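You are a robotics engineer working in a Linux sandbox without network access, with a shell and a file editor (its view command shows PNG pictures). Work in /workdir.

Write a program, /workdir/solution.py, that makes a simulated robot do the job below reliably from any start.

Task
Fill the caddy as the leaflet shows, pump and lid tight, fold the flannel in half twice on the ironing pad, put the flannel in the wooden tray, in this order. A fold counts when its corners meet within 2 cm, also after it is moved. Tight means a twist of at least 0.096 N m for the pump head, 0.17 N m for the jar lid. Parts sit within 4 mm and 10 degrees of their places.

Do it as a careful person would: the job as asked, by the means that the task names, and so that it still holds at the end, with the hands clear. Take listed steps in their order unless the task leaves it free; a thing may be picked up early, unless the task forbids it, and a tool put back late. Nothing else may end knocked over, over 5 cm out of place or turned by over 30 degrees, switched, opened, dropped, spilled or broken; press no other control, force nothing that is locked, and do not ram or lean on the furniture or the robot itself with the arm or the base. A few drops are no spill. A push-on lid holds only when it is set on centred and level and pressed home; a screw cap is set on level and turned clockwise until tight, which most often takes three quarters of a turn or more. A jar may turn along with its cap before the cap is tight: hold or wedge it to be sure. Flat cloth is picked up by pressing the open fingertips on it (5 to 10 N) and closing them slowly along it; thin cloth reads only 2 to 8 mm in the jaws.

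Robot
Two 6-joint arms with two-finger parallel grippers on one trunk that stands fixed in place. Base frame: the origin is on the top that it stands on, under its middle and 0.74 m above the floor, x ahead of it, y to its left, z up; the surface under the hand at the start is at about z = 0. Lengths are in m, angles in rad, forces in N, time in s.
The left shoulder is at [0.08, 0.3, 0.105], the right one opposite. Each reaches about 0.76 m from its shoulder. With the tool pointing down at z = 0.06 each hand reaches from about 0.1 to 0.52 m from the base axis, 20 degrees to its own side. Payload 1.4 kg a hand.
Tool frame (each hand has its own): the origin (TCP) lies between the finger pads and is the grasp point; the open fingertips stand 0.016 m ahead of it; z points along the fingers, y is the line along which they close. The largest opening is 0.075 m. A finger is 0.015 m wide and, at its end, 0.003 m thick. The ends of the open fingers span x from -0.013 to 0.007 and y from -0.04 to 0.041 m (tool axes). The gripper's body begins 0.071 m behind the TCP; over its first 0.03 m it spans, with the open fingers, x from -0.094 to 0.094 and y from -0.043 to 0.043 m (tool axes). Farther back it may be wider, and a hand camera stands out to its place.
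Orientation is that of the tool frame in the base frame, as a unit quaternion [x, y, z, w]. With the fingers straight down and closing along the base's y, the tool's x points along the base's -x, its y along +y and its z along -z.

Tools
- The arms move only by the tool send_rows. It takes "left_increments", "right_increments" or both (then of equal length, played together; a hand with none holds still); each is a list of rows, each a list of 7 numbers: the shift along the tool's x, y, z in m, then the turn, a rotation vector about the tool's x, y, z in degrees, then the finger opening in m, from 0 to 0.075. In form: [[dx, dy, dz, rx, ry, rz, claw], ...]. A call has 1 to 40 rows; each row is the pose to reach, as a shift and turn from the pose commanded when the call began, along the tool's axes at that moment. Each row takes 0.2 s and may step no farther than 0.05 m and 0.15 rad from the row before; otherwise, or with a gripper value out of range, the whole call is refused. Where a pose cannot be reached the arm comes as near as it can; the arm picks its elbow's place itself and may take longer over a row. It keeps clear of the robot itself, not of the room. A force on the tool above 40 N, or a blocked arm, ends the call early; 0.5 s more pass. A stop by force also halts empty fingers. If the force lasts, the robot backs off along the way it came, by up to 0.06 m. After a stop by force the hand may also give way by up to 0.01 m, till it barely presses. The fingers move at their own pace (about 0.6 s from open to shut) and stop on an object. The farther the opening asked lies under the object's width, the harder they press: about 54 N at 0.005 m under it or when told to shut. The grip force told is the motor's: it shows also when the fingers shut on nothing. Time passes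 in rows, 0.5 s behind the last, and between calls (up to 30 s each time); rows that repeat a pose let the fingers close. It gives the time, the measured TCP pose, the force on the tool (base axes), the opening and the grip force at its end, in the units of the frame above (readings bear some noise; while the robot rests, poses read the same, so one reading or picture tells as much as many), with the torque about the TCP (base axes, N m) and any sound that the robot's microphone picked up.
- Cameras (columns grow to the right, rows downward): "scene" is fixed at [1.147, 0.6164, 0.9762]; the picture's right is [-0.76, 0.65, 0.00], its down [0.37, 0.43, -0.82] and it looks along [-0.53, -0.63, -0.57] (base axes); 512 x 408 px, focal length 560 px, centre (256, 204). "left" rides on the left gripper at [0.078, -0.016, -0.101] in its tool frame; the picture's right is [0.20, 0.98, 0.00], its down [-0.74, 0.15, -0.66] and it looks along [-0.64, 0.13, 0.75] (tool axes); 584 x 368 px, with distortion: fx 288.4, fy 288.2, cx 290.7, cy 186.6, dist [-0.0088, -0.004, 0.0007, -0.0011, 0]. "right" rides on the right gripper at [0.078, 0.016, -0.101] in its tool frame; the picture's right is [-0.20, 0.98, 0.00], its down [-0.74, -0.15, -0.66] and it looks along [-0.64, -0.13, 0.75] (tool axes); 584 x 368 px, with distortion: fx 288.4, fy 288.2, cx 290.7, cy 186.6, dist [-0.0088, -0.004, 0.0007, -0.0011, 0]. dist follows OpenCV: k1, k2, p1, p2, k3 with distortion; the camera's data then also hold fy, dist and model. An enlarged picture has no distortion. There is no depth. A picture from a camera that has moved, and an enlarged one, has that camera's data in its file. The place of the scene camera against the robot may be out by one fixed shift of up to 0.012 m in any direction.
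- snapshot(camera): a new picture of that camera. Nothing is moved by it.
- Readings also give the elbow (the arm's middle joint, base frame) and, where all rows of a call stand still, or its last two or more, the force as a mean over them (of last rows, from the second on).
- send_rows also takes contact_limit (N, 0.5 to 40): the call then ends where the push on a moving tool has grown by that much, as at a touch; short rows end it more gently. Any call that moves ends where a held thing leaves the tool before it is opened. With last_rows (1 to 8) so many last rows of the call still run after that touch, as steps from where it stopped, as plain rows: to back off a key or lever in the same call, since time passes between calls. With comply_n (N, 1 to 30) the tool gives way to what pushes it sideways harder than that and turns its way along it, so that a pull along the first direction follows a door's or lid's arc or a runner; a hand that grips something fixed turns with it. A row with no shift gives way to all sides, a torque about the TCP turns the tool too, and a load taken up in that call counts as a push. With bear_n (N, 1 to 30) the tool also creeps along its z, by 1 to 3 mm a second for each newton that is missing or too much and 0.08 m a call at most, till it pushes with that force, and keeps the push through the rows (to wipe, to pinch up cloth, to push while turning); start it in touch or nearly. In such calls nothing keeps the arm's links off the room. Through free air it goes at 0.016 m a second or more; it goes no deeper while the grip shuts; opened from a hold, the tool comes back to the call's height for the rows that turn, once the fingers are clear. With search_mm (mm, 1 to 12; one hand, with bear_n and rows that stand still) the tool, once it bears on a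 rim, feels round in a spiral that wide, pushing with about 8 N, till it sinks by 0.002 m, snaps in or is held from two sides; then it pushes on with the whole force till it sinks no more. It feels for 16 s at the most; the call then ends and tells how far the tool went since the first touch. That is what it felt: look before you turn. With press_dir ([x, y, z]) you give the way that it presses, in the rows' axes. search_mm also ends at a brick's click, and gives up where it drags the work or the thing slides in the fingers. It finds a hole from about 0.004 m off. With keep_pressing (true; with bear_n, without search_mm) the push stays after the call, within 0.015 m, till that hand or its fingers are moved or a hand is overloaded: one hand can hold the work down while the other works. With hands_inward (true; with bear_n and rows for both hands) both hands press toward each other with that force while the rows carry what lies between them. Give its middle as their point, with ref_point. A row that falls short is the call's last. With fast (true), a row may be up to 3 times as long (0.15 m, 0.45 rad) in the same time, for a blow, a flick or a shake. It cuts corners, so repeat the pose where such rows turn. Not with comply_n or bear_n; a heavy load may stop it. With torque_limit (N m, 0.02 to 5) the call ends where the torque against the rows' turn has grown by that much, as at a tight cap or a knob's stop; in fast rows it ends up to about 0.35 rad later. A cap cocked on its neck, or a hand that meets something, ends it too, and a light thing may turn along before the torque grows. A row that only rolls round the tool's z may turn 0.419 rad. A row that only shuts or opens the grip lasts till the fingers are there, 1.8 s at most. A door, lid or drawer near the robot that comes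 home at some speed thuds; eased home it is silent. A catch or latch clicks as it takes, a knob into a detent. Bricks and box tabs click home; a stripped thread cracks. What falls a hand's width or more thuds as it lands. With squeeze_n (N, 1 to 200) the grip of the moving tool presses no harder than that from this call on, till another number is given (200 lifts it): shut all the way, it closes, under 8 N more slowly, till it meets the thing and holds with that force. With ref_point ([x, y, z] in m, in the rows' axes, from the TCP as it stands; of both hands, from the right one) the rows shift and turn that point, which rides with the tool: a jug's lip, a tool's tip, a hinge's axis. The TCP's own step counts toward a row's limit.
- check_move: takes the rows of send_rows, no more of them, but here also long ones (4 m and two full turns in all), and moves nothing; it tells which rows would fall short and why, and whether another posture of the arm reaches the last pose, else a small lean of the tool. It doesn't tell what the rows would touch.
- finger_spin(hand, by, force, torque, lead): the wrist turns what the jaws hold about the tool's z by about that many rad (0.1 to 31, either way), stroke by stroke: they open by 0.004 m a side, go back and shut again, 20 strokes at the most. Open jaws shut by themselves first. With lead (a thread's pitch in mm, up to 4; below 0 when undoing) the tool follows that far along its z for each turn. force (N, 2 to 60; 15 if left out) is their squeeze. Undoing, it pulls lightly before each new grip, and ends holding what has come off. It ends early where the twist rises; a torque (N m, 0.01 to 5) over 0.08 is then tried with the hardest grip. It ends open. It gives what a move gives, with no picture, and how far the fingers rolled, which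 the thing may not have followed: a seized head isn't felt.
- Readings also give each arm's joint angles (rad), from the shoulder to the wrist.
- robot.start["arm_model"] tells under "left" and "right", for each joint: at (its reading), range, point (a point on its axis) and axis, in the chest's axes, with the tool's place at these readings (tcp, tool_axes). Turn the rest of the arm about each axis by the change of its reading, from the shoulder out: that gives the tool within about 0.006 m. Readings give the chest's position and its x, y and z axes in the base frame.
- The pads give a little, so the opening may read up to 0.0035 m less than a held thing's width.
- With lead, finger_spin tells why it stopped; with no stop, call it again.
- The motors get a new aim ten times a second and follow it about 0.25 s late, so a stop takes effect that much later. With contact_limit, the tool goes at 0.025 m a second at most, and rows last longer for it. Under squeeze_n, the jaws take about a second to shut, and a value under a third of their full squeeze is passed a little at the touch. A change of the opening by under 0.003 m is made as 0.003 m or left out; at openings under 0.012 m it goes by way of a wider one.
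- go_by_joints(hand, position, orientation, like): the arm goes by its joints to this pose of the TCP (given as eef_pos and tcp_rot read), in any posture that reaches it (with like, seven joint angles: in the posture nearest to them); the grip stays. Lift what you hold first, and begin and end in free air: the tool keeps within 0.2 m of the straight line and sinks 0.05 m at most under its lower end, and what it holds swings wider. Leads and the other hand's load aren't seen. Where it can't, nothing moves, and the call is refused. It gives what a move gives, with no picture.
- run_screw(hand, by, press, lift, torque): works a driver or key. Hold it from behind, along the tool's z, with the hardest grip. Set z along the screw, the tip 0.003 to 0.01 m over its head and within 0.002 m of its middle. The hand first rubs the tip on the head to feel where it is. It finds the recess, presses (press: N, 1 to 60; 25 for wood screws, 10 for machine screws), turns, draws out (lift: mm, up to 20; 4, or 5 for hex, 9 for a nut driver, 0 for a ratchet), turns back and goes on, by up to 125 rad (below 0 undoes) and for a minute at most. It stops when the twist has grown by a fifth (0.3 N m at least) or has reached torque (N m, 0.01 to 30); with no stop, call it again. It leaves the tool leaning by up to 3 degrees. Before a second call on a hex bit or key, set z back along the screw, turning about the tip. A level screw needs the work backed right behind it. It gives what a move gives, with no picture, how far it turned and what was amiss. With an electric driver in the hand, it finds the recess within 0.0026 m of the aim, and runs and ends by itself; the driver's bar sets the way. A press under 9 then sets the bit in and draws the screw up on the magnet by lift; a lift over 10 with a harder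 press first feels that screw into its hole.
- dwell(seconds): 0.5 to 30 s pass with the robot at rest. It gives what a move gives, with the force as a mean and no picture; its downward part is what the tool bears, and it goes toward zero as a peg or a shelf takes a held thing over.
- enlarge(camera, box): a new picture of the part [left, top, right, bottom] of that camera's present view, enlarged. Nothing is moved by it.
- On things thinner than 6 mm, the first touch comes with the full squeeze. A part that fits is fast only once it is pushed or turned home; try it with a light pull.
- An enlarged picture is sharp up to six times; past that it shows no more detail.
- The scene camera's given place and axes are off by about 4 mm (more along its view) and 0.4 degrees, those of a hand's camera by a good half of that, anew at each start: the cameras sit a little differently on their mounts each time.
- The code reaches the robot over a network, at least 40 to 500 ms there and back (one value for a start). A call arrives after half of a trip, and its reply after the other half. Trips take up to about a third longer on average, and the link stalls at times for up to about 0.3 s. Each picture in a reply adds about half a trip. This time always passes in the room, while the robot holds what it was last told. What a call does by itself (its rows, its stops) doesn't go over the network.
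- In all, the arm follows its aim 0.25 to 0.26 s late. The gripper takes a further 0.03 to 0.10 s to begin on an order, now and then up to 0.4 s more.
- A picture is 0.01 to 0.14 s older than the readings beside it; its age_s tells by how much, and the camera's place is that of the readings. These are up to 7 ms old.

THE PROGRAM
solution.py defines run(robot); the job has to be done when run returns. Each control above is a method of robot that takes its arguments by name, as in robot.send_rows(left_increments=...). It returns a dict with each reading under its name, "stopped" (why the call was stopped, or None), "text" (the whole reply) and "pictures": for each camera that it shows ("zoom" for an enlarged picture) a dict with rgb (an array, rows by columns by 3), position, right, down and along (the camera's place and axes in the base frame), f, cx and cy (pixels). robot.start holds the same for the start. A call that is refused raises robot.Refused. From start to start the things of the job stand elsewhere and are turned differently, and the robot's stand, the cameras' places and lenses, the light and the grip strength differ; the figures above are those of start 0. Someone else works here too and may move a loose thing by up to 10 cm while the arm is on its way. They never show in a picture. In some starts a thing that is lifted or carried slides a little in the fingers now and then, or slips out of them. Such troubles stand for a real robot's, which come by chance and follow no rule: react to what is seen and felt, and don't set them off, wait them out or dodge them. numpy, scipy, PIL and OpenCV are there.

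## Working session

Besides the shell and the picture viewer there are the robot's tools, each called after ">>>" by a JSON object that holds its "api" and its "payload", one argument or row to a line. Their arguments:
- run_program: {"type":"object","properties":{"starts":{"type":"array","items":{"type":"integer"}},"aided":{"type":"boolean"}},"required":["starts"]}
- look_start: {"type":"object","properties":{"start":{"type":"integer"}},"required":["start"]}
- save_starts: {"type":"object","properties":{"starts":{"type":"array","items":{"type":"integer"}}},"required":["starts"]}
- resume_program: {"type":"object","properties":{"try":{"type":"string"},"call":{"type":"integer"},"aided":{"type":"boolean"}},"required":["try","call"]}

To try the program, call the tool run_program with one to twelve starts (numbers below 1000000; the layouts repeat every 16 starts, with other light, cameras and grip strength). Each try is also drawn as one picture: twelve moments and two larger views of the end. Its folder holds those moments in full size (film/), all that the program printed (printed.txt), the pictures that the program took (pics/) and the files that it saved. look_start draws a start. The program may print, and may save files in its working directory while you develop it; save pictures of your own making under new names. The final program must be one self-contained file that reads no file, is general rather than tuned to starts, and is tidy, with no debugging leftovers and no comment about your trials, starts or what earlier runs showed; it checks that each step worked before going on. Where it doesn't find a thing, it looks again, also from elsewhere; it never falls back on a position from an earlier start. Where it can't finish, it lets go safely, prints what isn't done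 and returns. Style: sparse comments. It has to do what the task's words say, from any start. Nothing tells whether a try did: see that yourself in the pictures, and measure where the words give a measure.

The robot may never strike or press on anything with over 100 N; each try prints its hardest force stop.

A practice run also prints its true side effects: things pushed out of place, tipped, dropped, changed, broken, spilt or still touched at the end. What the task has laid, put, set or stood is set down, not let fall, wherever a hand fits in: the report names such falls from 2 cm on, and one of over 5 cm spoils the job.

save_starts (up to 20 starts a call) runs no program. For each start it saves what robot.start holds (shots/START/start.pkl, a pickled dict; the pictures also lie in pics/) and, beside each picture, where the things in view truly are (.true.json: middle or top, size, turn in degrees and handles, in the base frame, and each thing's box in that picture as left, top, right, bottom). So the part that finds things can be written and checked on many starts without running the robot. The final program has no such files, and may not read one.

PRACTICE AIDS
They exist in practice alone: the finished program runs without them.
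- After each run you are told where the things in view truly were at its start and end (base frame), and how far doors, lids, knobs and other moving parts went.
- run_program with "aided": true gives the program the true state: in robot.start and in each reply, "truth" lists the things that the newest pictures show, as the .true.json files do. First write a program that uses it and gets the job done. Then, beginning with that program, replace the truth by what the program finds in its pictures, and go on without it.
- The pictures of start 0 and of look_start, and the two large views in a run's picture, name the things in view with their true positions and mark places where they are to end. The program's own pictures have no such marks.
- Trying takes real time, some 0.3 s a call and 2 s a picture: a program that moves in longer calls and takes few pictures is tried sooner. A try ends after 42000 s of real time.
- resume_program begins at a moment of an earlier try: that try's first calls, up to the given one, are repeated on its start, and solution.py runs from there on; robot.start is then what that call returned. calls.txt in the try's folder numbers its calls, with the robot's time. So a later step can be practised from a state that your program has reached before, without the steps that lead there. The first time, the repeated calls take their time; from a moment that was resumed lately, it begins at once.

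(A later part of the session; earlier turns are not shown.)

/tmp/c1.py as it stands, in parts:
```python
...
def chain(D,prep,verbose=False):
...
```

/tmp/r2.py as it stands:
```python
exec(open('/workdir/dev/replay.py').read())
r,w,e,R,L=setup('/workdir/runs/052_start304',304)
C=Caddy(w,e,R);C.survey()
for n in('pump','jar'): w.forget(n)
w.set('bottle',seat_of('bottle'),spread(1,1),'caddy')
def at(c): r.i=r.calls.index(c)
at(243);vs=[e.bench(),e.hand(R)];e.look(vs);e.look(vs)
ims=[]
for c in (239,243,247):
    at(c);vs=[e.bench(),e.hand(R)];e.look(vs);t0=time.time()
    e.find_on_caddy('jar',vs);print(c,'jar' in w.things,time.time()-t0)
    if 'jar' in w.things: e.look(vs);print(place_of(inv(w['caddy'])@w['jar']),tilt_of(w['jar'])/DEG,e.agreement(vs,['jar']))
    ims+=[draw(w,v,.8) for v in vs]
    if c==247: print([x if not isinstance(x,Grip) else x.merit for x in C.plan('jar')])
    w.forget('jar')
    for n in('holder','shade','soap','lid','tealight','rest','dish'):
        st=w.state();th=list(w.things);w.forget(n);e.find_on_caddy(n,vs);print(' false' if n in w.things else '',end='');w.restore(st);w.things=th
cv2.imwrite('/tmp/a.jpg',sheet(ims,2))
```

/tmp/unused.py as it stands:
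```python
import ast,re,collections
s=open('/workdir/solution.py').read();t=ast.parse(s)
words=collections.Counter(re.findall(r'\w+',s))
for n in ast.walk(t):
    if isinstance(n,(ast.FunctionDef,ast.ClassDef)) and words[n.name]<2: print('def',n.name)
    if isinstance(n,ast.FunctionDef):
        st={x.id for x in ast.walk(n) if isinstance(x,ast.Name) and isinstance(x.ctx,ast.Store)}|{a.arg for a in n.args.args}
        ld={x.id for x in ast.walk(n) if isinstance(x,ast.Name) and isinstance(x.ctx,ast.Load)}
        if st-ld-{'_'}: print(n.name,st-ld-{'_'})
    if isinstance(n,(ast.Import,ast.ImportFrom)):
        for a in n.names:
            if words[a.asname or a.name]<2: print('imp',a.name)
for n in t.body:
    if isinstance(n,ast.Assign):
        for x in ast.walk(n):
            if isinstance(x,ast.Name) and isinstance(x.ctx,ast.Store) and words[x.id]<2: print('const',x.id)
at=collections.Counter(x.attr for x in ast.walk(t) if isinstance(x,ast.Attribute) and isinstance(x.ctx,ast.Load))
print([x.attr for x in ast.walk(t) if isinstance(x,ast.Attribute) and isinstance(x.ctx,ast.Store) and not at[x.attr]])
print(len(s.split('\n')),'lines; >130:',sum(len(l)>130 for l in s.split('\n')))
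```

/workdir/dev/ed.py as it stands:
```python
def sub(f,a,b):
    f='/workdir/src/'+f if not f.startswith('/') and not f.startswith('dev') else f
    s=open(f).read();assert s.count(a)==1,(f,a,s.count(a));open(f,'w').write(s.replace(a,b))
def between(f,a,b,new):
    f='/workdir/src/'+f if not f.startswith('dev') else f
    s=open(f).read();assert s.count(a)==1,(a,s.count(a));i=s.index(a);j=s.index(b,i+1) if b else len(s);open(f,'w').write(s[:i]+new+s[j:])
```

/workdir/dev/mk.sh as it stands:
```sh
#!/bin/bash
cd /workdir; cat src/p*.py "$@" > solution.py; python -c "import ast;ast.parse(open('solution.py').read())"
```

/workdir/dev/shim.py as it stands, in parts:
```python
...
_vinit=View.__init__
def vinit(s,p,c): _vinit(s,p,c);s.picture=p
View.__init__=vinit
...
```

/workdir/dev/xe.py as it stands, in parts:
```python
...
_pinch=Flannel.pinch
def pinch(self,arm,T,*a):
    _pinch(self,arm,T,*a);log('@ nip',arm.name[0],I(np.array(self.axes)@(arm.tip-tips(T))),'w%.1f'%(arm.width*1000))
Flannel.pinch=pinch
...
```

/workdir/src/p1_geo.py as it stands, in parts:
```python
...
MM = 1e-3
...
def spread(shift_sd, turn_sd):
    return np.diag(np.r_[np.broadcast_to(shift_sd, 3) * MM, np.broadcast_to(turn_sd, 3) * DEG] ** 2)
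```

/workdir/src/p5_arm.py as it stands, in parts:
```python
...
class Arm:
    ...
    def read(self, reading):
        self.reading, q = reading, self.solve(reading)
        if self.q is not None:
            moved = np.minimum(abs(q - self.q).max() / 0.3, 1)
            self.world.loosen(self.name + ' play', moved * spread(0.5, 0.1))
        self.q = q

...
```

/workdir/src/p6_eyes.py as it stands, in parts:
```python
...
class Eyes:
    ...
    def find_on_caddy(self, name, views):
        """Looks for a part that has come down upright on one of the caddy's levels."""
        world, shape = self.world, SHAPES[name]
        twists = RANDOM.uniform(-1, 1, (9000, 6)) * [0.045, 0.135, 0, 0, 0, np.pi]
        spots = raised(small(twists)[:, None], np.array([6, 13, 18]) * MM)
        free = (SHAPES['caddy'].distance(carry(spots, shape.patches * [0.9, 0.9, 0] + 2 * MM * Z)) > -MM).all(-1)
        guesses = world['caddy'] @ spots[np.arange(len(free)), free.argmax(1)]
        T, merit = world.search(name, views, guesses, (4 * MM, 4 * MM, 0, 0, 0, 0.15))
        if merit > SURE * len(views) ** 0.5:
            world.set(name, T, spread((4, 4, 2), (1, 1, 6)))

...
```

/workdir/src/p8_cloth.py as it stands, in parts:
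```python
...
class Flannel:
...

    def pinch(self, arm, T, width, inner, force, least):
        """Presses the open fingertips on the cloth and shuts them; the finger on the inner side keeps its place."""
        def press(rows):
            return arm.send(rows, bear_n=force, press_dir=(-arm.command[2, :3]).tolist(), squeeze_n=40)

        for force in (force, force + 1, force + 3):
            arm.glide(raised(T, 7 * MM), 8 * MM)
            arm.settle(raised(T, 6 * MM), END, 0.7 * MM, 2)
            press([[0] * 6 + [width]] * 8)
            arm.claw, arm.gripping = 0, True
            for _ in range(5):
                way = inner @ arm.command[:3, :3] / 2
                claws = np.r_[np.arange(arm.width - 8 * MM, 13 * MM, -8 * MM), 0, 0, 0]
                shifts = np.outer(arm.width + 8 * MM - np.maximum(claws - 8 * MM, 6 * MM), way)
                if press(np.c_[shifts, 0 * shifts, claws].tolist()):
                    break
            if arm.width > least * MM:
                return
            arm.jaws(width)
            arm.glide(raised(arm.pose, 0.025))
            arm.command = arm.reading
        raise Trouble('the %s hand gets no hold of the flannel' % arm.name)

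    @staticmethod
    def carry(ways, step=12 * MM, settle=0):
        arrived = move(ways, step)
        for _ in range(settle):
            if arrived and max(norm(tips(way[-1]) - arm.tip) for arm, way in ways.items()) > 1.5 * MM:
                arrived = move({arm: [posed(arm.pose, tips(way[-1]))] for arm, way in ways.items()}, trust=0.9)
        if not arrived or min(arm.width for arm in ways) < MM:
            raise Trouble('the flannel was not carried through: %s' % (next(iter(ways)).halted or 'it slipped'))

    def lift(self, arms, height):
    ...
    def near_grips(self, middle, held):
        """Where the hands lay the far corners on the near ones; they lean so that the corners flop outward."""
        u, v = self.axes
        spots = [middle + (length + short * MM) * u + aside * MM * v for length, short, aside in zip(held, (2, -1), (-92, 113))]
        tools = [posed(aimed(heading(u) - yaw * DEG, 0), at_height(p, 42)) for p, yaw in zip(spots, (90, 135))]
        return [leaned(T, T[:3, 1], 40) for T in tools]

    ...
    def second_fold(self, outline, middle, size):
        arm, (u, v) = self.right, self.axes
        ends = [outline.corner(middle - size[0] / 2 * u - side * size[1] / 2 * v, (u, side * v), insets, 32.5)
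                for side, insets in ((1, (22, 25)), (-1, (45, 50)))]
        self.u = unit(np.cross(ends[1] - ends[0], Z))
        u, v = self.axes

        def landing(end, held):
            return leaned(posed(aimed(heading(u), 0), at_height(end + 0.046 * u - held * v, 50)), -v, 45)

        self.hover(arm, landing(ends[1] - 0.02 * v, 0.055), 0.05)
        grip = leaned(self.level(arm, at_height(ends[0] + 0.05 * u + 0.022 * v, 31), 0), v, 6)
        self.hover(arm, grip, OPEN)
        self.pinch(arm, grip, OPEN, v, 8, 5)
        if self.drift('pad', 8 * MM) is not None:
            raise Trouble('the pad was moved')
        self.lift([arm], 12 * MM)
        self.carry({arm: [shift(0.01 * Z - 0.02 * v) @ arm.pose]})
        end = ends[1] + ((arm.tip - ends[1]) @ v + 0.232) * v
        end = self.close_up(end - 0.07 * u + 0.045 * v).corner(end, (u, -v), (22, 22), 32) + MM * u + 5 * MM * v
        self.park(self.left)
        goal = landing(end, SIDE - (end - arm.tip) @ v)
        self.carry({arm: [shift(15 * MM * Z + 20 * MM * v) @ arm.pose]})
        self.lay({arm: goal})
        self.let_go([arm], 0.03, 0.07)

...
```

View /tmp/a.jpg

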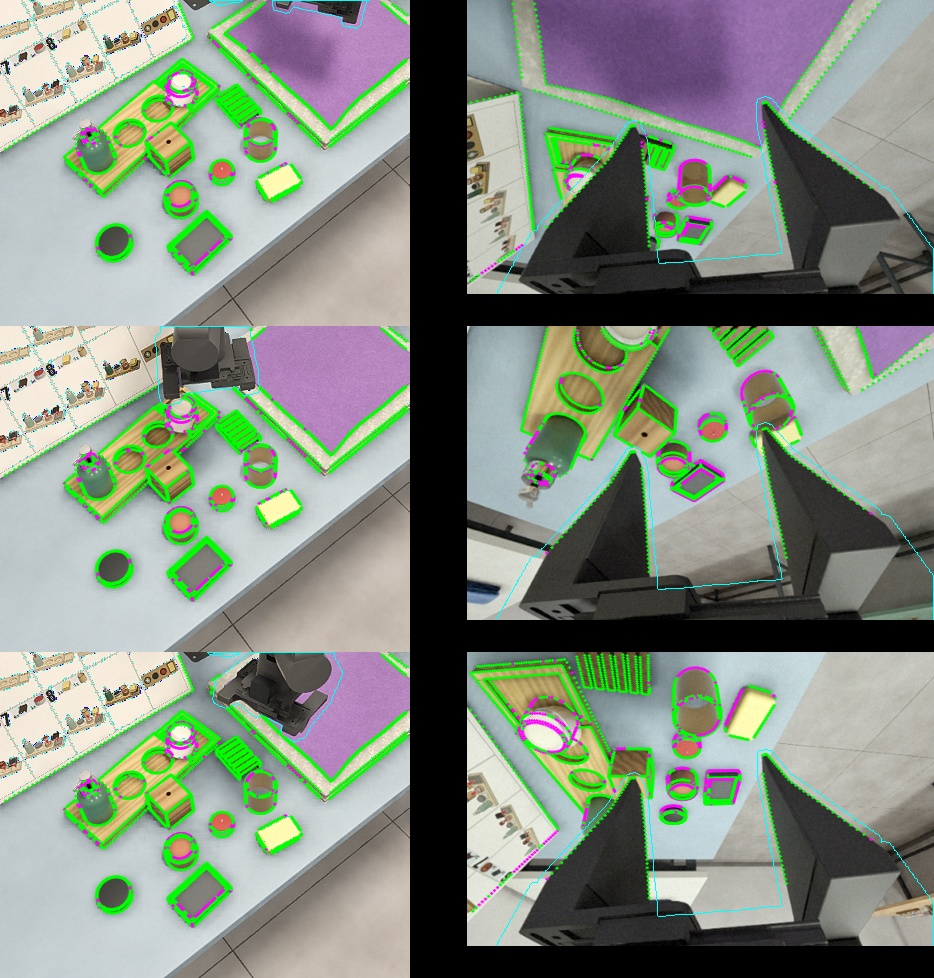

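```bash
cd /workdir; cat > /tmp/e6.py <<'E'
exec(open('/workdir/dev/ed.py').read())
sub('p6_eyes.py',"guesses, (4 * MM, 4 * MM, 0, 0, 0, 0.15))","guesses, (4 * MM, 4 * MM, 2 * MM, 0.12, 0.12, 0.15))")
sub('p6_eyes.py',"spread((4, 4, 2), (1, 1, 6)))","spread(3, 4))")
sub('p6_eyes.py','come down upright on one','come down on one')
sub('p8_cloth.py',"zip(held, (2, -1), (-92, 113))","zip(held, (1.5, 0.5), (-91.5, 113.5))")
sub('p8_cloth.py',"+ MM * u + 5 * MM * v","+ 2.5 * MM * u + 6 * MM * v")
sub('dev/shim.py',"def vinit(s,p,c): _vinit(s,p,c)","def vinit(s,p,c,*a): _vinit(s,p,c,*a)")
E
python /tmp/e6.py; cat > /tmp/c5.py <<'E'
exec(open('/tmp/c1.py').read().split("if __name__")[0])
def strict(w,e): e.strictness=0.93
for D in sys.argv[1:]:
    t0=time.time();print(D[-3:],*chain(D,strict)[:3],'%.0fs'%(time.time()-t0),flush=True)
E
(python /tmp/c5.py runs/045_start13[59] runs/045_start14[012] > /tmp/o1 2>&1 & (python /tmp/r2.py 2>&1 | grep -v Warn; timeout 200 python dev/sim.py 0 2>&1 | tail -8) > /tmp/o2 2>&1; wait); cat /tmp/o1 /tmp/o2; python /tmp/unused.py
```

```text
135 r:99/99 r:99/99 r:99/99 l:99/99 l:99/99 [135.3 121.1  69.4] [ 2. -5.] 7s
139 r:99/98 r:98/99 r:99/99 l:99/99 l:89/99 [107.2 132.2  83.2] [-7.  5.] 8s
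140 r:99/98 r:97/97 r:99/97 l:99/98 l:89/98 [116.3 127.   75.3] [3. 1.] 7s
141 r:99/99 r:97/98 r:99/98 l:99/99 l:89/99 [118.7 120.9  76.3] [-0. -2.] 11s
142 r:99/88 r:87/97 r:89/97 l:99/98 l:88/97 [118.3 121.9  79.1] [-1. -4.] 9s
239 True 1.1918246746063232
[0.0116 0.0681 0.017 ] 27.645591349897888 (np.float32(0.70611954), 0.9137380191693291)
 false243 True 1.2463140487670898
[0.011  0.0719 0.0171] 17.774420704470298 (np.float32(0.64777327), 0.7891373801916933)
 false false247 True 1.195042610168457
[0.0117 0.068  0.0166] 27.21091251768121 (np.float32(0.7987637), 1.268370607028754)
[np.float64(0.012207300918301276), None]
 false false
0
    left tray room 0.97 gap 6 [ 0.2845 -0.0999  0.0479] ('155 hand post', array([-46.,  19.,  87.,  46.,  23., -54.]))
    left tray room 1.07 gap 7 [ 0.2846 -0.1045  0.0451] ('157 hand post', array([-49.,  26.,  86.,  38.,  22., -57.]))
    right tray room 0.47 gap 8 [ 0.3177 -0.192   0.0384] ('24 hand piece4', array([  3.,   4., 112.,  64., -18.,  91.]))
    left tray room 0.46 gap 1 [0.2105 0.1216 0.0286] ('190 hand post', array([-15.,  -5., 135.,  36.,  49., -19.]))
    left tray room 0.48 gap 5 [0.2125 0.1601 0.1004] ('196 hand post', array([-13.,  -7., 134.,  41.,  49., -16.]))
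   sim 148 s, cpu 1
def __getitem__
pinch {'self'}
[]
2304 lines; >130: 8
```

```bash
cd /workdir; python - <<'E'
exec(open('/workdir/dev/ed.py').read())
sub('p8_cloth.py',"    def pinch(self, arm, T,","    @staticmethod\n    def pinch(arm, T,")
sub('dev/xe.py',"_pinch(self,arm,T,*a)","_pinch(arm,T,*a)")
E
dev/mk.sh; cp solution.py dev/tidy_053.py; rm -rf src_bak_053; cp -r src src_bak_053; timeout 200 python dev/sim.py 1 2>&1 | tail -2; python -m pyflakes solution.py 2>&1 | head; grep -n "leaflet_seen" solution.py
```

```text
    left tray room 0.34 gap 5 [0.2004 0.1236 0.1007] ('149 hand post', array([-23., -14., 142.,  23.,  43., -40.]))
   sim 149 s, cpu 1
python3.13: No module named pyflakes
```

>>> {"api": "run_program", "payload": {
  "starts": [400,401,402,403,404,405,406,407,408,409,410,411]
}}

```text
start 400: the program ran to its end; ended at 1039 s after 625 calls; force stops 0; side effects: none; picture: runs/056_start400/film.png
truly, at the start (base frame, m): dispenser bottle middle [0.331, -0.718, 0.049], turned 115.0 degrees; hand cream jar middle [0.336, -0.536, 0.021], turned 95.0 degrees; tealight holder middle [0.423, -0.653, 0.017], turned 89.0 degrees; red tealight middle [0.422, -0.572, 0.008], turned 62.0 degrees; amber glass shade middle [0.423, -0.491, 0.028], turned 89.0 degrees; soap dish middle [0.496, -0.669, 0.008], turned -173.0 degrees; slatted soap rest middle [0.335, -0.472, 0.008], turned 90.0 degrees; honey soap middle [0.495, -0.511, 0.011], turned 171.0 degrees; pump head middle [0.351, -0.62, 0.051], turned 95.0 degrees; jar lid middle [0.415, -0.771, 0.007], turned 91.0 degrees; flannel middle [0.324, -0.249, 0.025], its own corners [[0.48, -0.384, 0.026], [0.459, -0.103, 0.027], [0.176, -0.119, 0.025], [0.197,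 -0.4, 0.025]], 100% lying open; ironing pad top [0.325, -0.25, 0.022], turned 92.0 degrees; wooden tray top [0.231, 0.061, 0.005], turned 82.0 degrees; bamboo caddy middle [0.23, -0.615, 0.009], turned 90.0 degrees; caddy leaflet middle [0.059, -0.654, 0.133], turned 90.0 degrees; pump block middle [0.344, -0.621, 0.027], turned 95.0 degrees
truly, at the end (base frame, m): dispenser bottle middle [0.227, -0.714, 0.055], turned 125.0 degrees; hand cream jar middle [0.227, -0.65, 0.027], turned 103.0 degrees; tealight holder middle [0.229, -0.582, 0.023], turned 21.0 degrees; amber glass shade middle [0.228, -0.581, 0.06], turned 133.0 degrees; soap dish middle [0.229, -0.51, 0.014], turned -91.0 degrees; slatted soap rest middle [0.229, -0.51, 0.025], turned 89.0 degrees; honey soap middle [0.227, -0.508, 0.044], turned 90.0 degrees; pump head middle [0.233, -0.714, 0.088], turned 88.0 degrees; jar lid middle [0.227, -0.65, 0.045], turned 133.0 degrees; flannel middle [0.243, 0.097, 0.021], its own corners [[0.187, 0.177, 0.042], [0.198, 0.166, 0.008], [0.184, 0.143, 0.008], [0.197, 0.167, 0.055]], 27% lying open; ironing pad top [0.324, -0.255, 0.022], turned 92.0 degrees; wooden tray top [0.232, 0.062, 0.005], turned 82.0 degrees; ironing pad middle [0.324, -0.255, 0.011], turned 92.0 degrees; wooden tray middle [0.232, 0.062, 0.015], turned 82.0 degrees; bamboo caddy middle [0.229, -0.613, 0.009], turned 90.0 degrees; pump block middle [0.344, -0.62, 0.027], turned 95.0 degrees

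start 401: the program ran to its end; ended at 1678 s after 831 calls; force stops 0; side effects: none; picture: runs/056_start401/film.png
truly, at the start (base frame, m): dispenser bottle middle [0.283, -0.778, 0.049], turned 113.0 degrees; hand cream jar middle [0.275, -0.604, 0.021], turned 82.0 degrees; tealight holder middle [0.37, -0.695, 0.017], turned 90.0 degrees; red tealight middle [0.434, -0.636, 0.008], turned 73.0 degrees; amber glass shade middle [0.367, -0.556, 0.028], turned 75.0 degrees; soap dish middle [0.455, -0.785, 0.008], turned 179.0 degrees; slatted soap rest middle [0.285, -0.522, 0.008], turned 90.0 degrees; honey soap middle [0.448, -0.557, 0.011], turned -158.0 degrees; pump head middle [0.301, -0.697, 0.051], turned 98.0 degrees; jar lid middle [0.382, -0.774, 0.007], turned 91.0 degrees; flannel middle [0.297, -0.3, 0.025], its own corners [[0.462, -0.425, 0.026], [0.424, -0.146, 0.027], [0.142, -0.18, 0.025], [0.181, -0.459, 0.025]], 100% lying open; ironing pad top [0.299, -0.301, 0.022], turned 95.0 degrees; wooden tray top [0.23, 0.028, 0.005], turned 89.0 degrees; bamboo caddy middle [0.18, -0.665, 0.009], turned 90.0 degrees; caddy leaflet middle [-0.06, -0.607, 0.133], turned 81.0 degrees; pump block middle [0.295, -0.698, 0.027], turned 98.0 degrees
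truly, at the end (base frame, m): dispenser bottle middle [0.225, -0.86, 0.055], turned 102.0 degrees; hand cream jar middle [0.222, -0.794, 0.027], turned 135.0 degrees; tealight holder middle [0.217, -0.727, 0.023], turned -23.0 degrees; amber glass shade middle [0.216, -0.726, 0.06], turned 160.0 degrees; soap dish middle [0.214, -0.659, 0.014], turned -87.0 degrees; slatted soap rest middle [0.213, -0.658, 0.025], turned 93.0 degrees; honey soap middle [0.214, -0.66, 0.044], turned -88.0 degrees; pump head middle [0.231, -0.859, 0.088], turned 94.0 degrees; jar lid middle [0.222, -0.794, 0.045], turned -61.0 degrees; flannel middle [0.24, 0.064, 0.019], its own corners [[0.17, 0.115, 0.04], [0.183, 0.13, 0.008], [0.176, 0.125, 0.009], [0.181, 0.11, 0.043]], 26% lying open; ironing pad top [0.299, -0.309, 0.022], turned 96.0 degrees; wooden tray top [0.232, 0.03, 0.005], turned 89.0 degrees; ironing pad middle [0.299, -0.309, 0.011], turned 96.0 degrees; wooden tray middle [0.232, 0.03, 0.015], turned 89.0 degrees; caddy leaflet middle [-0.06, -0.607, 0.133], turned 81.0 degrees; pump block middle [0.302, -0.696, 0.027], turned 87.0 degrees

start 402: the program ran to its end; ended at 1110 s after 693 calls; force stops 0; side effects: none; picture: runs/056_start402/film.png
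truly, at the start (base frame, m): dispenser bottle middle [0.325, -0.729, 0.049], turned 102.0 degrees; hand cream jar middle [0.349, -0.558, 0.021], turned 85.0 degrees; tealight holder middle [0.42, -0.645, 0.017], turned 90.0 degrees; red tealight middle [0.42, -0.585, 0.008], turned 90.0 degrees; amber glass shade middle [0.433, -0.519, 0.028], turned 72.0 degrees; soap dish middle [0.504, -0.678, 0.008], turned 171.0 degrees; slatted soap rest middle [0.344, -0.487, 0.008], turned 85.0 degrees; honey soap middle [0.51, -0.549, 0.011], turned -178.0 degrees; pump head middle [0.345, -0.637, 0.051], turned 105.0 degrees; jar lid middle [0.416, -0.758, 0.007], turned 69.0 degrees; flannel middle [0.319, -0.263, 0.025], its own corners [[0.473, -0.4, 0.026], [0.458, -0.119, 0.027], [0.174, -0.13, 0.025], [0.19, -0.411, 0.025]], 100% lying open; ironing pad top [0.321, -0.264, 0.022], turned 91.0 degrees; wooden tray top [0.23, 0.053, 0.005], turned 79.0 degrees; bamboo caddy middle [0.23, -0.615, 0.009], turned 90.0 degrees; pump block middle [0.339, -0.638, 0.027], turned 105.0 degrees; caddy leaflet middle [-0.012, -0.643, 0.133], turned 91.0 degrees
truly, at the end (base frame, m): dispenser bottle middle [0.242, -0.71, 0.055], turned 86.0 degrees; hand cream jar middle [0.246, -0.641, 0.027], turned -141.0 degrees; amber glass shade middle [0.246, -0.575, 0.06], turned 77.0 degrees; soap dish middle [0.249, -0.505, 0.014], turned -93.0 degrees; slatted soap rest middle [0.249, -0.506, 0.025], turned 87.0 degrees; honey soap middle [0.25, -0.506, 0.044], turned 87.0 degrees; pump head middle [0.248, -0.71, 0.088], turned 91.0 degrees; jar lid middle [0.246, -0.641, 0.045], turned 68.0 degrees; flannel middle [0.242, 0.084, 0.017], its own corners [[0.193, 0.163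, 0.024], [0.187, 0.159, 0.022], [0.19, 0.157, 0.008], [0.201, 0.156, 0.033]], 28% lying open; ironing pad top [0.321, -0.264, 0.022], turned 91.0 degrees; wooden tray top [0.23, 0.054, 0.005], turned 79.0 degrees; ironing pad middle [0.321, -0.264, 0.011], turned 91.0 degrees; wooden tray middle [0.23, 0.054, 0.015], turned 79.0 degrees; bamboo caddy middle [0.246, -0.607, 0.009], turned 88.0 degrees; pump block middle [0.339, -0.637, 0.027], turned 105.0 degrees; caddy leaflet middle [-0.012, -0.643, 0.133], turned 91.0 degrees

start 403: the program ran to its end; ended at 1128 s after 609 calls; force stops 0; side effects: none; picture: runs/056_start403/film.png
truly, at the start (base frame, m): dispenser bottle middle [0.351, -0.719, 0.049], turned 86.0 degrees; hand cream jar middle [0.326, -0.539, 0.021], turned 94.0 degrees; tealight holder middle [0.42, -0.645, 0.017], turned 90.0 degrees; red tealight middle [0.42, -0.585, 0.008], turned 90.0 degrees; amber glass shade middle [0.429, -0.517, 0.028], turned 86.0 degrees; soap dish middle [0.497, -0.669, 0.008], turned 178.0 degrees; slatted soap rest middle [0.345, -0.467, 0.008], turned 88.0 degrees; honey soap middle [0.505, -0.552, 0.011], turned 168.0 degrees; pump head middle [0.342, -0.618, 0.051], turned 81.0 degrees; jar lid middle [0.448, -0.753, 0.007], turned 89.0 degrees; flannel middle [0.293, -0.262, 0.025], its own corners [[0.444, -0.402, 0.026], [0.434, -0.121, 0.027], [0.15, -0.127, 0.025], [0.16, -0.408, 0.025]], 100% lying open; ironing pad top [0.294, -0.263, 0.022], turned 90.0 degrees; wooden tray top [0.255, 0.064, 0.005], turned 81.0 degrees; bamboo caddy middle [0.23, -0.615, 0.009], turned 90.0 degrees; pump block middle [0.336, -0.617, 0.027], turned 81.0 degrees; caddy leaflet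 middle [-0.015, -0.64, 0.133], turned 81.0 degrees
truly, at the end (base frame, m): dispenser bottle middle [0.229, -0.706, 0.055], turned 28.0 degrees; hand cream jar middle [0.23, -0.64, 0.027], turned -33.0 degrees; tealight holder middle [0.226, -0.574, 0.023], turned 25.0 degrees; amber glass shade middle [0.225, -0.573, 0.06], turned 58.0 degrees; soap dish middle [0.224, -0.504, 0.014], turned -89.0 degrees; slatted soap rest middle [0.223, -0.503, 0.025], turned 91.0 degrees; honey soap middle [0.223, -0.502, 0.044], turned 91.0 degrees; pump head middle [0.235, -0.707, 0.088], turned 83.0 degrees; jar lid middle [0.23, -0.64, 0.045], turned 139.0 degrees; flannel middle [0.268, 0.097, 0.019], its own corners [[0.228, 0.176, 0.024], [0.222, 0.171, 0.022], [0.222, 0.177, 0.008], [0.204, 0.151, 0.024]], 27% lying open; ironing pad top [0.294, -0.265, 0.022], turned 90.0 degrees; wooden tray top [0.256, 0.071, 0.005], turned 80.0 degrees; ironing pad middle [0.294, -0.265, 0.011], turned 90.0 degrees; wooden tray middle [0.256, 0.071, 0.015], turned 80.0 degrees; bamboo caddy middle [0.228, -0.605, 0.009], turned 91.0 degrees; pump block middle [0.336, -0.618, 0.027], turned 81.0 degrees

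start 404: the program ran to its end; ended at 1116 s after 615 calls; force stops 0; side effects: none; picture: runs/056_start404/film.png
truly, at the start (base frame, m): dispenser bottle middle [0.33, -0.739, 0.049], turned 98.0 degrees; hand cream jar middle [0.321, -0.55, 0.021], turned 84.0 degrees; tealight holder middle [0.414, -0.646, 0.017], turned 94.0 degrees; red tealight middle [0.411, -0.562, 0.008], turned 96.0 degrees; amber glass shade middle [0.42, -0.48, 0.028], turned 79.0 degrees; soap dish middle [0.501, -0.695, 0.008], turned 161.0 degrees; slatted soap rest middle [0.335, -0.472, 0.008], turned 90.0 degrees; honey soap middle [0.505, -0.492, 0.011], turned -162.0 degrees; pump head middle [0.339, -0.631, 0.051], turned 87.0 degrees; jar lid middle [0.413, -0.769, 0.007], turned 82.0 degrees; flannel middle [0.31, -0.254, 0.025], its own corners [[0.457, -0.399, 0.026], [0.455, -0.118, 0.027], [0.172, -0.114, 0.025], [0.173, -0.396, 0.025]], 100% lying open; ironing pad top [0.311, -0.255, 0.022], turned 88.0 degrees; wooden tray top [0.363, 0.072, 0.005], turned 78.0 degrees; bamboo caddy middle [0.23, -0.615, 0.009], turned 90.0 degrees; caddy leaflet middle [0.022, -0.671, 0.133], turned 99.0 degrees; pump block middle [0.333, -0.63, 0.027], turned 87.0 degrees
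truly, at the end (base frame, m): dispenser bottle middle [0.228, -0.714, 0.055], turned 53.0 degrees; hand cream jar middle [0.231, -0.646, 0.027], turned -82.0 degrees; tealight holder middle [0.23, -0.58, 0.023], turned 19.0 degrees; amber glass shade middle [0.229, -0.58, 0.06], turned 85.0 degrees; soap dish middle [0.228, -0.509, 0.014], turned -90.0 degrees; slatted soap rest middle [0.228, -0.508, 0.025], turned 90.0 degrees; honey soap middle [0.227, -0.507, 0.044], turned 90.0 degrees; pump head middle [0.235, -0.714, 0.088], turned 91.0 degrees; jar lid middle [0.231, -0.646, 0.045], turned 106.0 degrees; flannel middle [0.378, 0.101, 0.019], its own corners [[0.33, 0.18, 0.023], [0.332, 0.184, 0.019], [0.327, 0.178, 0.008], [0.327, 0.167, 0.031]], 27% lying open; ironing pad top [0.311, -0.255, 0.022], turned 88.0 degrees; wooden tray top [0.364, 0.076, 0.005], turned 77.0 degrees; ironing pad middle [0.311, -0.255, 0.011], turned 88.0 degrees; wooden tray middle [0.364, 0.076, 0.015], turned 77.0 degrees; bamboo caddy middle [0.229, -0.611, 0.009], turned 90.0 degrees; pump block middle [0.333, -0.63, 0.027], turned 87.0 degrees

start 405: the program ran to its end; ended at 922 s after 626 calls; force stops 0; side effects: none; picture: runs/056_start405/film.png
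truly, at the start (base frame, m): dispenser bottle middle [0.344, -0.704, 0.049], turned 110.0 degrees; hand cream jar middle [0.33, -0.542, 0.021], turned 86.0 degrees; tealight holder middle [0.422, -0.648, 0.017], turned 89.0 degrees; red tealight middle [0.437, -0.567, 0.008], turned 52.0 degrees; amber glass shade middle [0.429, -0.47, 0.028], turned 73.0 degrees; soap dish middle [0.502, -0.695, 0.008], turned -170.0 degrees; slatted soap rest middle [0.338, -0.457, 0.008], turned 84.0 degrees; honey soap middle [0.513, -0.497, 0.011], turned 167.0 degrees; pump head middle [0.348, -0.619, 0.051], turned 93.0 degrees; jar lid middle [0.423, -0.746, 0.007], turned 97.0 degrees; flannel middle [0.309, -0.246, 0.025], its own corners [[0.465, -0.381, 0.026], [0.446, -0.101, 0.027], [0.162, -0.115, 0.025], [0.181, -0.396, 0.025]], 100% lying open; ironing pad top [0.31, -0.247, 0.022], turned 91.0 degrees; wooden tray top [0.295, 0.084, 0.005], turned 77.0 degrees; bamboo caddy middle [0.23, -0.615, 0.009], turned 90.0 degrees; pump block middle [0.342, -0.619, 0.027], turned 93.0 degrees; caddy leaflet middle [0.002, -0.656, 0.133], turned 100.0 degrees
truly, at the end (base frame, m): dispenser bottle middle [0.227, -0.716, 0.055], turned 103.0 degrees; hand cream jar middle [0.23, -0.648, 0.027], turned -147.0 degrees; tealight holder middle [0.228, -0.581, 0.023], turned 65.0 degrees; red tealight middle [0.228, -0.58, 0.04], turned -121.0 degrees; amber glass shade middle [0.228, -0.58, 0.06], turned 103.0 degrees; soap dish middle [0.228, -0.51, 0.014], turned -90.0 degrees; slatted soap rest middle [0.228, -0.509, 0.025], turned 90.0 degrees; honey soap middle [0.228, -0.508, 0.044], turned 90.0 degrees; pump head middle [0.234, -0.716, 0.088], turned 90.0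 degrees; jar lid middle [0.23, -0.648, 0.045], turned 50.0 degrees; flannel middle [0.309, 0.117, 0.019], its own corners [[0.263, 0.195, 0.026], [0.272, 0.193, 0.019], [0.263, 0.194, 0.008], [0.261, 0.188, 0.03]], 26% lying open; ironing pad top [0.31, -0.247, 0.022], turned 91.0 degrees; wooden tray top [0.295, 0.086, 0.005], turned 77.0 degrees; ironing pad middle [0.31, -0.247, 0.011], turned 91.0 degrees; wooden tray middle [0.295, 0.086, 0.015], turned 77.0 degrees; bamboo caddy middle [0.229, -0.612, 0.009], turned 90.0 degrees

start 406: the program ran to its end; ended at 924 s after 646 calls; force stops 0; side effects: none; picture: runs/056_start406/film.png
truly, at the start (base frame, m): dispenser bottle middle [0.325, -0.703, 0.049], turned 98.0 degrees; hand cream jar middle [0.335, -0.545, 0.021], turned 90.0 degrees; tealight holder middle [0.416, -0.648, 0.017], turned 94.0 degrees; red tealight middle [0.46, -0.57, 0.008], turned 87.0 degrees; amber glass shade middle [0.431, -0.503, 0.028], turned 94.0 degrees; soap dish middle [0.505, -0.705, 0.008], turned -176.0 degrees; slatted soap rest middle [0.351, -0.48, 0.008], turned 89.0 degrees; honey soap middle [0.505, -0.487, 0.011], turned -163.0 degrees; pump head middle [0.327, -0.621, 0.051], turned 89.0 degrees; jar lid middle [0.415, -0.758, 0.007], turned 102.0 degrees; flannel middle [0.305, -0.259, 0.025], its own corners [[0.457, -0.4, 0.026], [0.447, -0.119, 0.027], [0.163, -0.124, 0.025], [0.173, -0.405, 0.025]], 100% lying open; ironing pad top [0.307, -0.261, 0.022], turned 90.0 degrees; wooden tray top [0.304, 0.09, 0.005], turned 118.0 degrees; bamboo caddy middle [0.23, -0.615, 0.009], turned 90.0 degrees; caddy leaflet middle [0.065, -0.688, 0.133], turned 89.0 degrees; pump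 block middle [0.321, -0.621, 0.027], turned 89.0 degrees
truly, at the end (base frame, m): dispenser bottle middle [0.223, -0.706, 0.055], turned 77.0 degrees; hand cream jar middle [0.224, -0.64, 0.027], turned -104.0 degrees; tealight holder middle [0.225, -0.576, 0.023], turned -57.0 degrees; amber glass shade middle [0.224, -0.575, 0.06], turned -98.0 degrees; soap dish middle [0.228, -0.504, 0.014], turned 89.0 degrees; slatted soap rest middle [0.228, -0.503, 0.025], turned 89.0 degrees; honey soap middle [0.227, -0.503, 0.044], turned 88.0 degrees; pump head middle [0.229, -0.706, 0.088], turned 88.0 degrees; jar lid middle [0.224, -0.64, 0.045], turned 126.0 degrees; flannel middle [0.299, 0.124, 0.019], its own corners [[0.215, 0.159, 0.021], [0.21, 0.156, 0.015], [0.211, 0.152, 0.008], [0.221, 0.155, 0.032]], 27% lying open; ironing pad top [0.307, -0.261, 0.022], turned 90.0 degrees; wooden tray top [0.302, 0.093, 0.005], turned 118.0 degrees; ironing pad middle [0.307, -0.261, 0.011], turned 90.0 degrees; wooden tray middle [0.302, 0.093, 0.015], turned 118.0 degrees; bamboo caddy middle [0.226, -0.605, 0.009], turned 89.0 degrees; pump block middle [0.321, -0.62, 0.027], turned 89.0 degrees

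start 407: the program ran to its end; ended at 967 s after 615 calls; force stops 0; side effects: none; picture: runs/056_start407/film.png
truly, at the start (base frame, m): dispenser bottle middle [0.333, -0.716, 0.049], turned 86.0 degrees; hand cream jar middle [0.352, -0.552, 0.021], turned 91.0 degrees; tealight holder middle [0.409, -0.647, 0.017], turned 85.0 degrees; red tealight middle [0.414, -0.581, 0.008], turned 95.0 degrees; amber glass shade middle [0.431, -0.51, 0.028], turned 100.0 degrees; soap dish middle [0.496, -0.726, 0.008], turned 179.0 degrees; slatted soap rest middle [0.351, -0.488, 0.008], turned 92.0 degrees; honey soap middle [0.514, -0.53, 0.011], turned 173.0 degrees; pump head middle [0.327, -0.627, 0.051], turned 90.0 degrees; jar lid middle [0.41, -0.717, 0.007], turned 90.0 degrees; flannel middle [0.294, -0.261, 0.025], its own corners [[0.449, -0.398, 0.026], [0.432, -0.117, 0.027], [0.149, -0.129, 0.025], [0.165, -0.41, 0.025]], 100% lying open; ironing pad top [0.295, -0.262, 0.022], turned 91.0 degrees; bamboo caddy middle [0.23, -0.615, 0.009], turned 90.0 degrees; pump block middle [0.321, -0.627, 0.027], turned 90.0 degrees; caddy leaflet middle [0.011, -0.652, 0.133], turned 90.0 degrees; wooden tray middle [0.348, 0.072, 0.015], turned 123.0 degrees
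truly, at the end (base frame, m): dispenser bottle middle [0.229, -0.716, 0.055], turned 57.0 degrees; hand cream jar middle [0.232, -0.65, 0.027], turned -82.0 degrees; tealight holder middle [0.23, -0.584, 0.023], turned 55.0 degrees; amber glass shade middle [0.229, -0.584, 0.06], turned 77.0 degrees; soap dish middle [0.23, -0.513, 0.014], turned -90.0 degrees; slatted soap rest middle [0.229, -0.512, 0.025], turned 90.0 degrees; honey soap middle [0.228, -0.513, 0.044], turned 90.0 degrees; pump head middle [0.236, -0.716, 0.088], turned 91.0 degrees; jar lid middle [0.232, -0.65, 0.045], turned 102.0 degrees; flannel middle [0.335, 0.109, 0.02], its own corners [[0.251, 0.134, 0.021], [0.255, 0.134, 0.015], [0.253, 0.135, 0.008], [0.251, 0.126, 0.028]], 26% lying open; ironing pad top [0.295, -0.263, 0.022], turned 91.0 degrees; wooden tray top [0.344, 0.077, 0.005], turned 122.0 degrees; ironing pad middle [0.295, -0.263, 0.011], turned 91.0 degrees; wooden tray middle [0.344, 0.077, 0.015], turned 122.0 degrees; bamboo caddy middle [0.231, -0.615, 0.009], turned 90.0 degrees; pump block middle [0.321, -0.626, 0.027], turned 90.0 degrees
Not done: the flannel (the flannel does not lie folded in the tray).

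start 408: the program ran to its end; ended at 1166 s after 605 calls; force stops 0; side effects: none; picture: runs/056_start408/film.png
truly, at the start (base frame, m): dispenser bottle middle [0.334, -0.735, 0.049], turned 72.0 degrees; hand cream jar middle [0.324, -0.549, 0.021], turned 89.0 degrees; tealight holder middle [0.42, -0.645, 0.017], turned 90.0 degrees; red tealight middle [0.389, -0.557, 0.008], turned 92.0 degrees; amber glass shade middle [0.503, -0.478, 0.028], turned 102.0 degrees; soap dish middle [0.5, -0.672, 0.008], turned -174.0 degrees; slatted soap rest middle [0.368, -0.467, 0.008], turned 83.0 degrees; honey soap middle [0.499, -0.572, 0.011], turned 177.0 degrees; pump head middle [0.338, -0.639, 0.051], turned 97.0 degrees; jar lid middle [0.447, -0.761, 0.007], turned 76.0 degrees; flannel middle [0.331, -0.259, 0.025], its own corners [[0.482, -0.399, 0.026], [0.472, -0.118, 0.027], [0.188, -0.123, 0.025], [0.198, -0.405, 0.025]], 100% lying open; ironing pad top [0.332, -0.26, 0.022], turned 90.0 degrees; wooden tray top [0.367, 0.056, 0.005], turned 73.0 degrees; bamboo caddy middle [0.23, -0.615, 0.009], turned 90.0 degrees; caddy leaflet middle [0.011, -0.67, 0.133], turned 95.0 degrees; pump block middle [0.332, -0.639, 0.027], turned 97.0 degrees
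truly, at the end (base frame, m): dispenser bottle middle [0.228, -0.714, 0.055], turned 43.0 degrees; hand cream jar middle [0.228, -0.646, 0.027], turned -51.0 degrees; tealight holder middle [0.227, -0.58, 0.023], turned 60.0 degrees; red tealight middle [0.226, -0.579, 0.04], turned 92.0 degrees; amber glass shade middle [0.226, -0.579, 0.06], turned 88.0 degrees; soap dish middle [0.227, -0.509, 0.014], turned -90.0 degrees; slatted soap rest middle [0.226, -0.509, 0.025], turned 90.0 degrees; honey soap middle [0.224, -0.507, 0.044], turned 90.0 degrees; pump head middle [0.234, -0.715, 0.088], turned 81.0 degrees; jar lid middle [0.228, -0.646, 0.045], turned 109.0 degrees; flannel middle [0.391, 0.085, 0.018], its own corners [[0.345, 0.169, 0.023], [0.353, 0.168, 0.017], [0.344, 0.163, 0.008], [0.35, 0.159, 0.032]], 27% lying open; ironing pad top [0.332, -0.262, 0.022], turned 90.0 degrees; wooden tray top [0.368, 0.06, 0.005], turned 73.0 degrees; ironing pad middle [0.332, -0.262, 0.011], turned 90.0 degrees; wooden tray middle [0.368, 0.06, 0.015], turned 73.0 degrees; bamboo caddy middle [0.228, -0.611, 0.009], turned 90.0 degrees

start 409: the program ran to its end; ended at 960 s after 635 calls; force stops 0; side effects: none; picture: runs/056_start409/film.png
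truly, at the start (base frame, m): dispenser bottle middle [0.281, -0.802, 0.049], turned 83.0 degrees; hand cream jar middle [0.271, -0.609, 0.021], turned 88.0 degrees; tealight holder middle [0.365, -0.698, 0.017], turned 89.0 degrees; red tealight middle [0.369, -0.622, 0.008], turned 78.0 degrees; amber glass shade middle [0.383, -0.537, 0.028], turned 81.0 degrees; soap dish middle [0.45, -0.766, 0.008], turned 173.0 degrees; slatted soap rest middle [0.281, -0.537, 0.008], turned 84.0 degrees; honey soap middle [0.441, -0.649, 0.011], turned 157.0 degrees; pump head middle [0.292, -0.682, 0.051], turned 92.0 degrees; jar lid middle [0.369, -0.805, 0.007], turned 70.0 degrees; flannel middle [0.312, -0.304, 0.025], its own corners [[0.474, -0.432, 0.026], [0.442, -0.153, 0.027], [0.159, -0.181, 0.025], [0.191, -0.46, 0.025]], 100% lying open; ironing pad top [0.313, -0.305, 0.022], turned 94.0 degrees; wooden tray top [0.19, 0.039, 0.005], turned 94.0 degrees; bamboo caddy middle [0.18, -0.665, 0.009], turned 90.0 degrees; caddy leaflet middle [-0.083, -0.624, 0.133], turned 91.0 degrees; pump block middle [0.285, -0.682, 0.027], turned 92.0 degrees
truly, at the end (base frame, m): dispenser bottle middle [0.177, -0.758, 0.055], turned 63.0 degrees; hand cream jar middle [0.175, -0.692, 0.027], turned -93.0 degrees; tealight holder middle [0.172, -0.626, 0.023], turned 38.0 degrees; red tealight middle [0.171, -0.625, 0.04], turned 65.0 degrees; amber glass shade middle [0.171, -0.625, 0.06], turned 76.0 degrees; soap dish middle [0.168, -0.555, 0.014], turned -88.0 degrees; slatted soap rest middle [0.167, -0.556, 0.025], turned 92.0 degrees; honey soap middle [0.166, -0.556, 0.044], turned 93.0 degrees; pump head middle [0.184, -0.758, 0.088], turned 92.0 degrees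; jar lid middle [0.175, -0.692, 0.045], turned 162.0 degrees; flannel middle [0.199, 0.071, 0.019], its own corners [[0.132, 0.135, 0.02], [0.133, 0.135, 0.014], [0.128, 0.128, 0.008], [0.131, 0.123, 0.03]], 27% lying open; ironing pad top [0.313, -0.305, 0.022], turned 94.0 degrees; wooden tray top [0.19, 0.04, 0.005], turned 94.0 degrees; ironing pad middle [0.313, -0.305, 0.011], turned 94.0 degrees; wooden tray middle [0.19, 0.04, 0.015], turned 94.0 degrees; bamboo caddy middle [0.174, -0.657, 0.009], turned 93.0 degrees

start 410: the program ran to its end; ended at 869 s after 634 calls; force stops 0; side effects: none; picture: runs/056_start410/film.png
truly, at the start (base frame, m): dispenser bottle middle [0.279, -0.804, 0.049], turned 103.0 degrees; hand cream jar middle [0.3, -0.628, 0.021], turned 100.0 degrees; tealight holder middle [0.37, -0.695, 0.017], turned 90.0 degrees; red tealight middle [0.432, -0.601, 0.008], turned 97.0 degrees; amber glass shade middle [0.373, -0.519, 0.028], turned 116.0 degrees; soap dish middle [0.449, -0.786, 0.008], turned -176.0 degrees; slatted soap rest middle [0.285, -0.504, 0.008], turned 93.0 degrees; honey soap middle [0.456, -0.527, 0.011], turned -179.0 degrees; pump head middle [0.29, -0.717, 0.051], turned 106.0 degrees; jar lid middle [0.376, -0.803, 0.007], turned 87.0 degrees; flannel middle [0.322, -0.287, 0.025], its own corners [[0.473, -0.428, 0.026], [0.463, -0.147, 0.027], [0.179, -0.151, 0.025], [0.189, -0.433, 0.025]], 100% lying open; ironing pad top [0.323, -0.288, 0.022], turned 90.0 degrees; wooden tray top [0.339, 0.036, 0.005], turned 94.0 degrees; bamboo caddy middle [0.18, -0.665, 0.009], turned 90.0 degrees; caddy leaflet middle [-0.031, -0.724, 0.133], turned 90.0 degrees; pump block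 middle [0.284, -0.718, 0.027], turned 106.0 degrees
truly, at the end (base frame, m): dispenser bottle middle [0.177, -0.764, 0.055], turned 90.0 degrees; hand cream jar middle [0.18, -0.698, 0.027], turned -101.0 degrees; tealight holder middle [0.178, -0.632, 0.023], turned 15.0 degrees; amber glass shade middle [0.177, -0.632, 0.06], turned 176.0 degrees; soap dish middle [0.18, -0.561, 0.014], turned -90.0 degrees; slatted soap rest middle [0.179, -0.56, 0.025], turned 90.0 degrees; honey soap middle [0.179, -0.56, 0.044], turned 90.0 degrees; pump head middle [0.183, -0.764, 0.088], turned 93.0 degrees; jar lid middle [0.18, -0.698, 0.045], turned 84.0 degrees; flannel middle [0.336, 0.074, 0.02], its own corners [[0.27, 0.134, 0.023], [0.269, 0.134, 0.011], [0.265, 0.129, 0.009], [0.274, 0.121, 0.049]], 26% lying open; ironing pad top [0.323, -0.29, 0.022], turned 90.0 degrees; wooden tray top [0.339, 0.04, 0.005], turned 94.0 degrees; ironing pad middle [0.323, -0.29, 0.011], turned 90.0 degrees; wooden tray middle [0.339, 0.04, 0.015], turned 94.0 degrees; bamboo caddy middle [0.179, -0.663, 0.009], turned 90.0 degrees; pump block middle [0.283, -0.714, 0.027], turned 106.0 degrees

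start 411: the program ran to its end; ended at 1128 s after 641 calls; force stops 0; side effects: none; picture: runs/056_start411/film.png
truly, at the start (base frame, m): dispenser bottle middle [0.325, -0.72, 0.049], turned 103.0 degrees; hand cream jar middle [0.332, -0.559, 0.021], turned 92.0 degrees; tealight holder middle [0.42, -0.645, 0.017], turned 90.0 degrees; red tealight middle [0.42, -0.585, 0.008], turned 90.0 degrees; amber glass shade middle [0.428, -0.519, 0.028], turned 86.0 degrees; soap dish middle [0.499, -0.674, 0.008], turned 168.0 degrees; slatted soap rest middle [0.342, -0.484, 0.008], turned 73.0 degrees; honey soap middle [0.509, -0.532, 0.011], turned 176.0 degrees; pump head middle [0.33, -0.64, 0.051], turned 94.0 degrees; jar lid middle [0.413, -0.727, 0.007], turned 91.0 degrees; flannel middle [0.331, -0.239, 0.025], its own corners [[0.479, -0.384, 0.026], [0.476, -0.102, 0.027], [0.192, -0.101, 0.025], [0.195, -0.382, 0.025]], 100% lying open; ironing pad top [0.332, -0.241, 0.022], turned 88.0 degrees; wooden tray top [0.266, 0.085, 0.005], turned 79.0 degrees; bamboo caddy middle [0.23, -0.615, 0.009], turned 90.0 degrees; caddy leaflet middle [0.048, -0.641, 0.133], turned 92.0 degrees; pump block middle [0.324, -0.641, 0.027], turned 94.0 degrees
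truly, at the end (base frame, m): dispenser bottle middle [0.229, -0.713, 0.055], turned 123.0 degrees; hand cream jar middle [0.229, -0.645, 0.027], turned -67.0 degrees; tealight holder middle [0.228, -0.58, 0.023], turned 105.0 degrees; red tealight middle [0.228, -0.579, 0.04], turned -98.0 degrees; amber glass shade middle [0.227, -0.58, 0.06], turned 131.0 degrees; soap dish middle [0.228, -0.508, 0.014], turned -90.0 degrees; slatted soap rest middle [0.228, -0.508, 0.025], turned 90.0 degrees; honey soap middle [0.228, -0.507, 0.044], turned 91.0 degrees; pump head middle [0.235, -0.713, 0.088], turned 91.0 degrees; jar lid middle [0.229, -0.645, 0.045], turned 122.0 degrees; flannel middle [0.275, 0.119, 0.022], its own corners [[0.218, 0.154, 0.008], [0.227, 0.178, 0.029], [0.217, 0.156, 0.014], [0.234, 0.202, 0.046]], 26% lying open; ironing pad top [0.332, -0.246, 0.022], turned 89.0 degrees; wooden tray top [0.266, 0.085, 0.005], turned 79.0 degrees; ironing pad middle [0.332, -0.246, 0.011], turned 89.0 degrees; wooden tray middle [0.266, 0.085, 0.015], turned 79.0 degrees; bamboo caddy middle [0.229, -0.611, 0.009], turned 90.0 degrees
```

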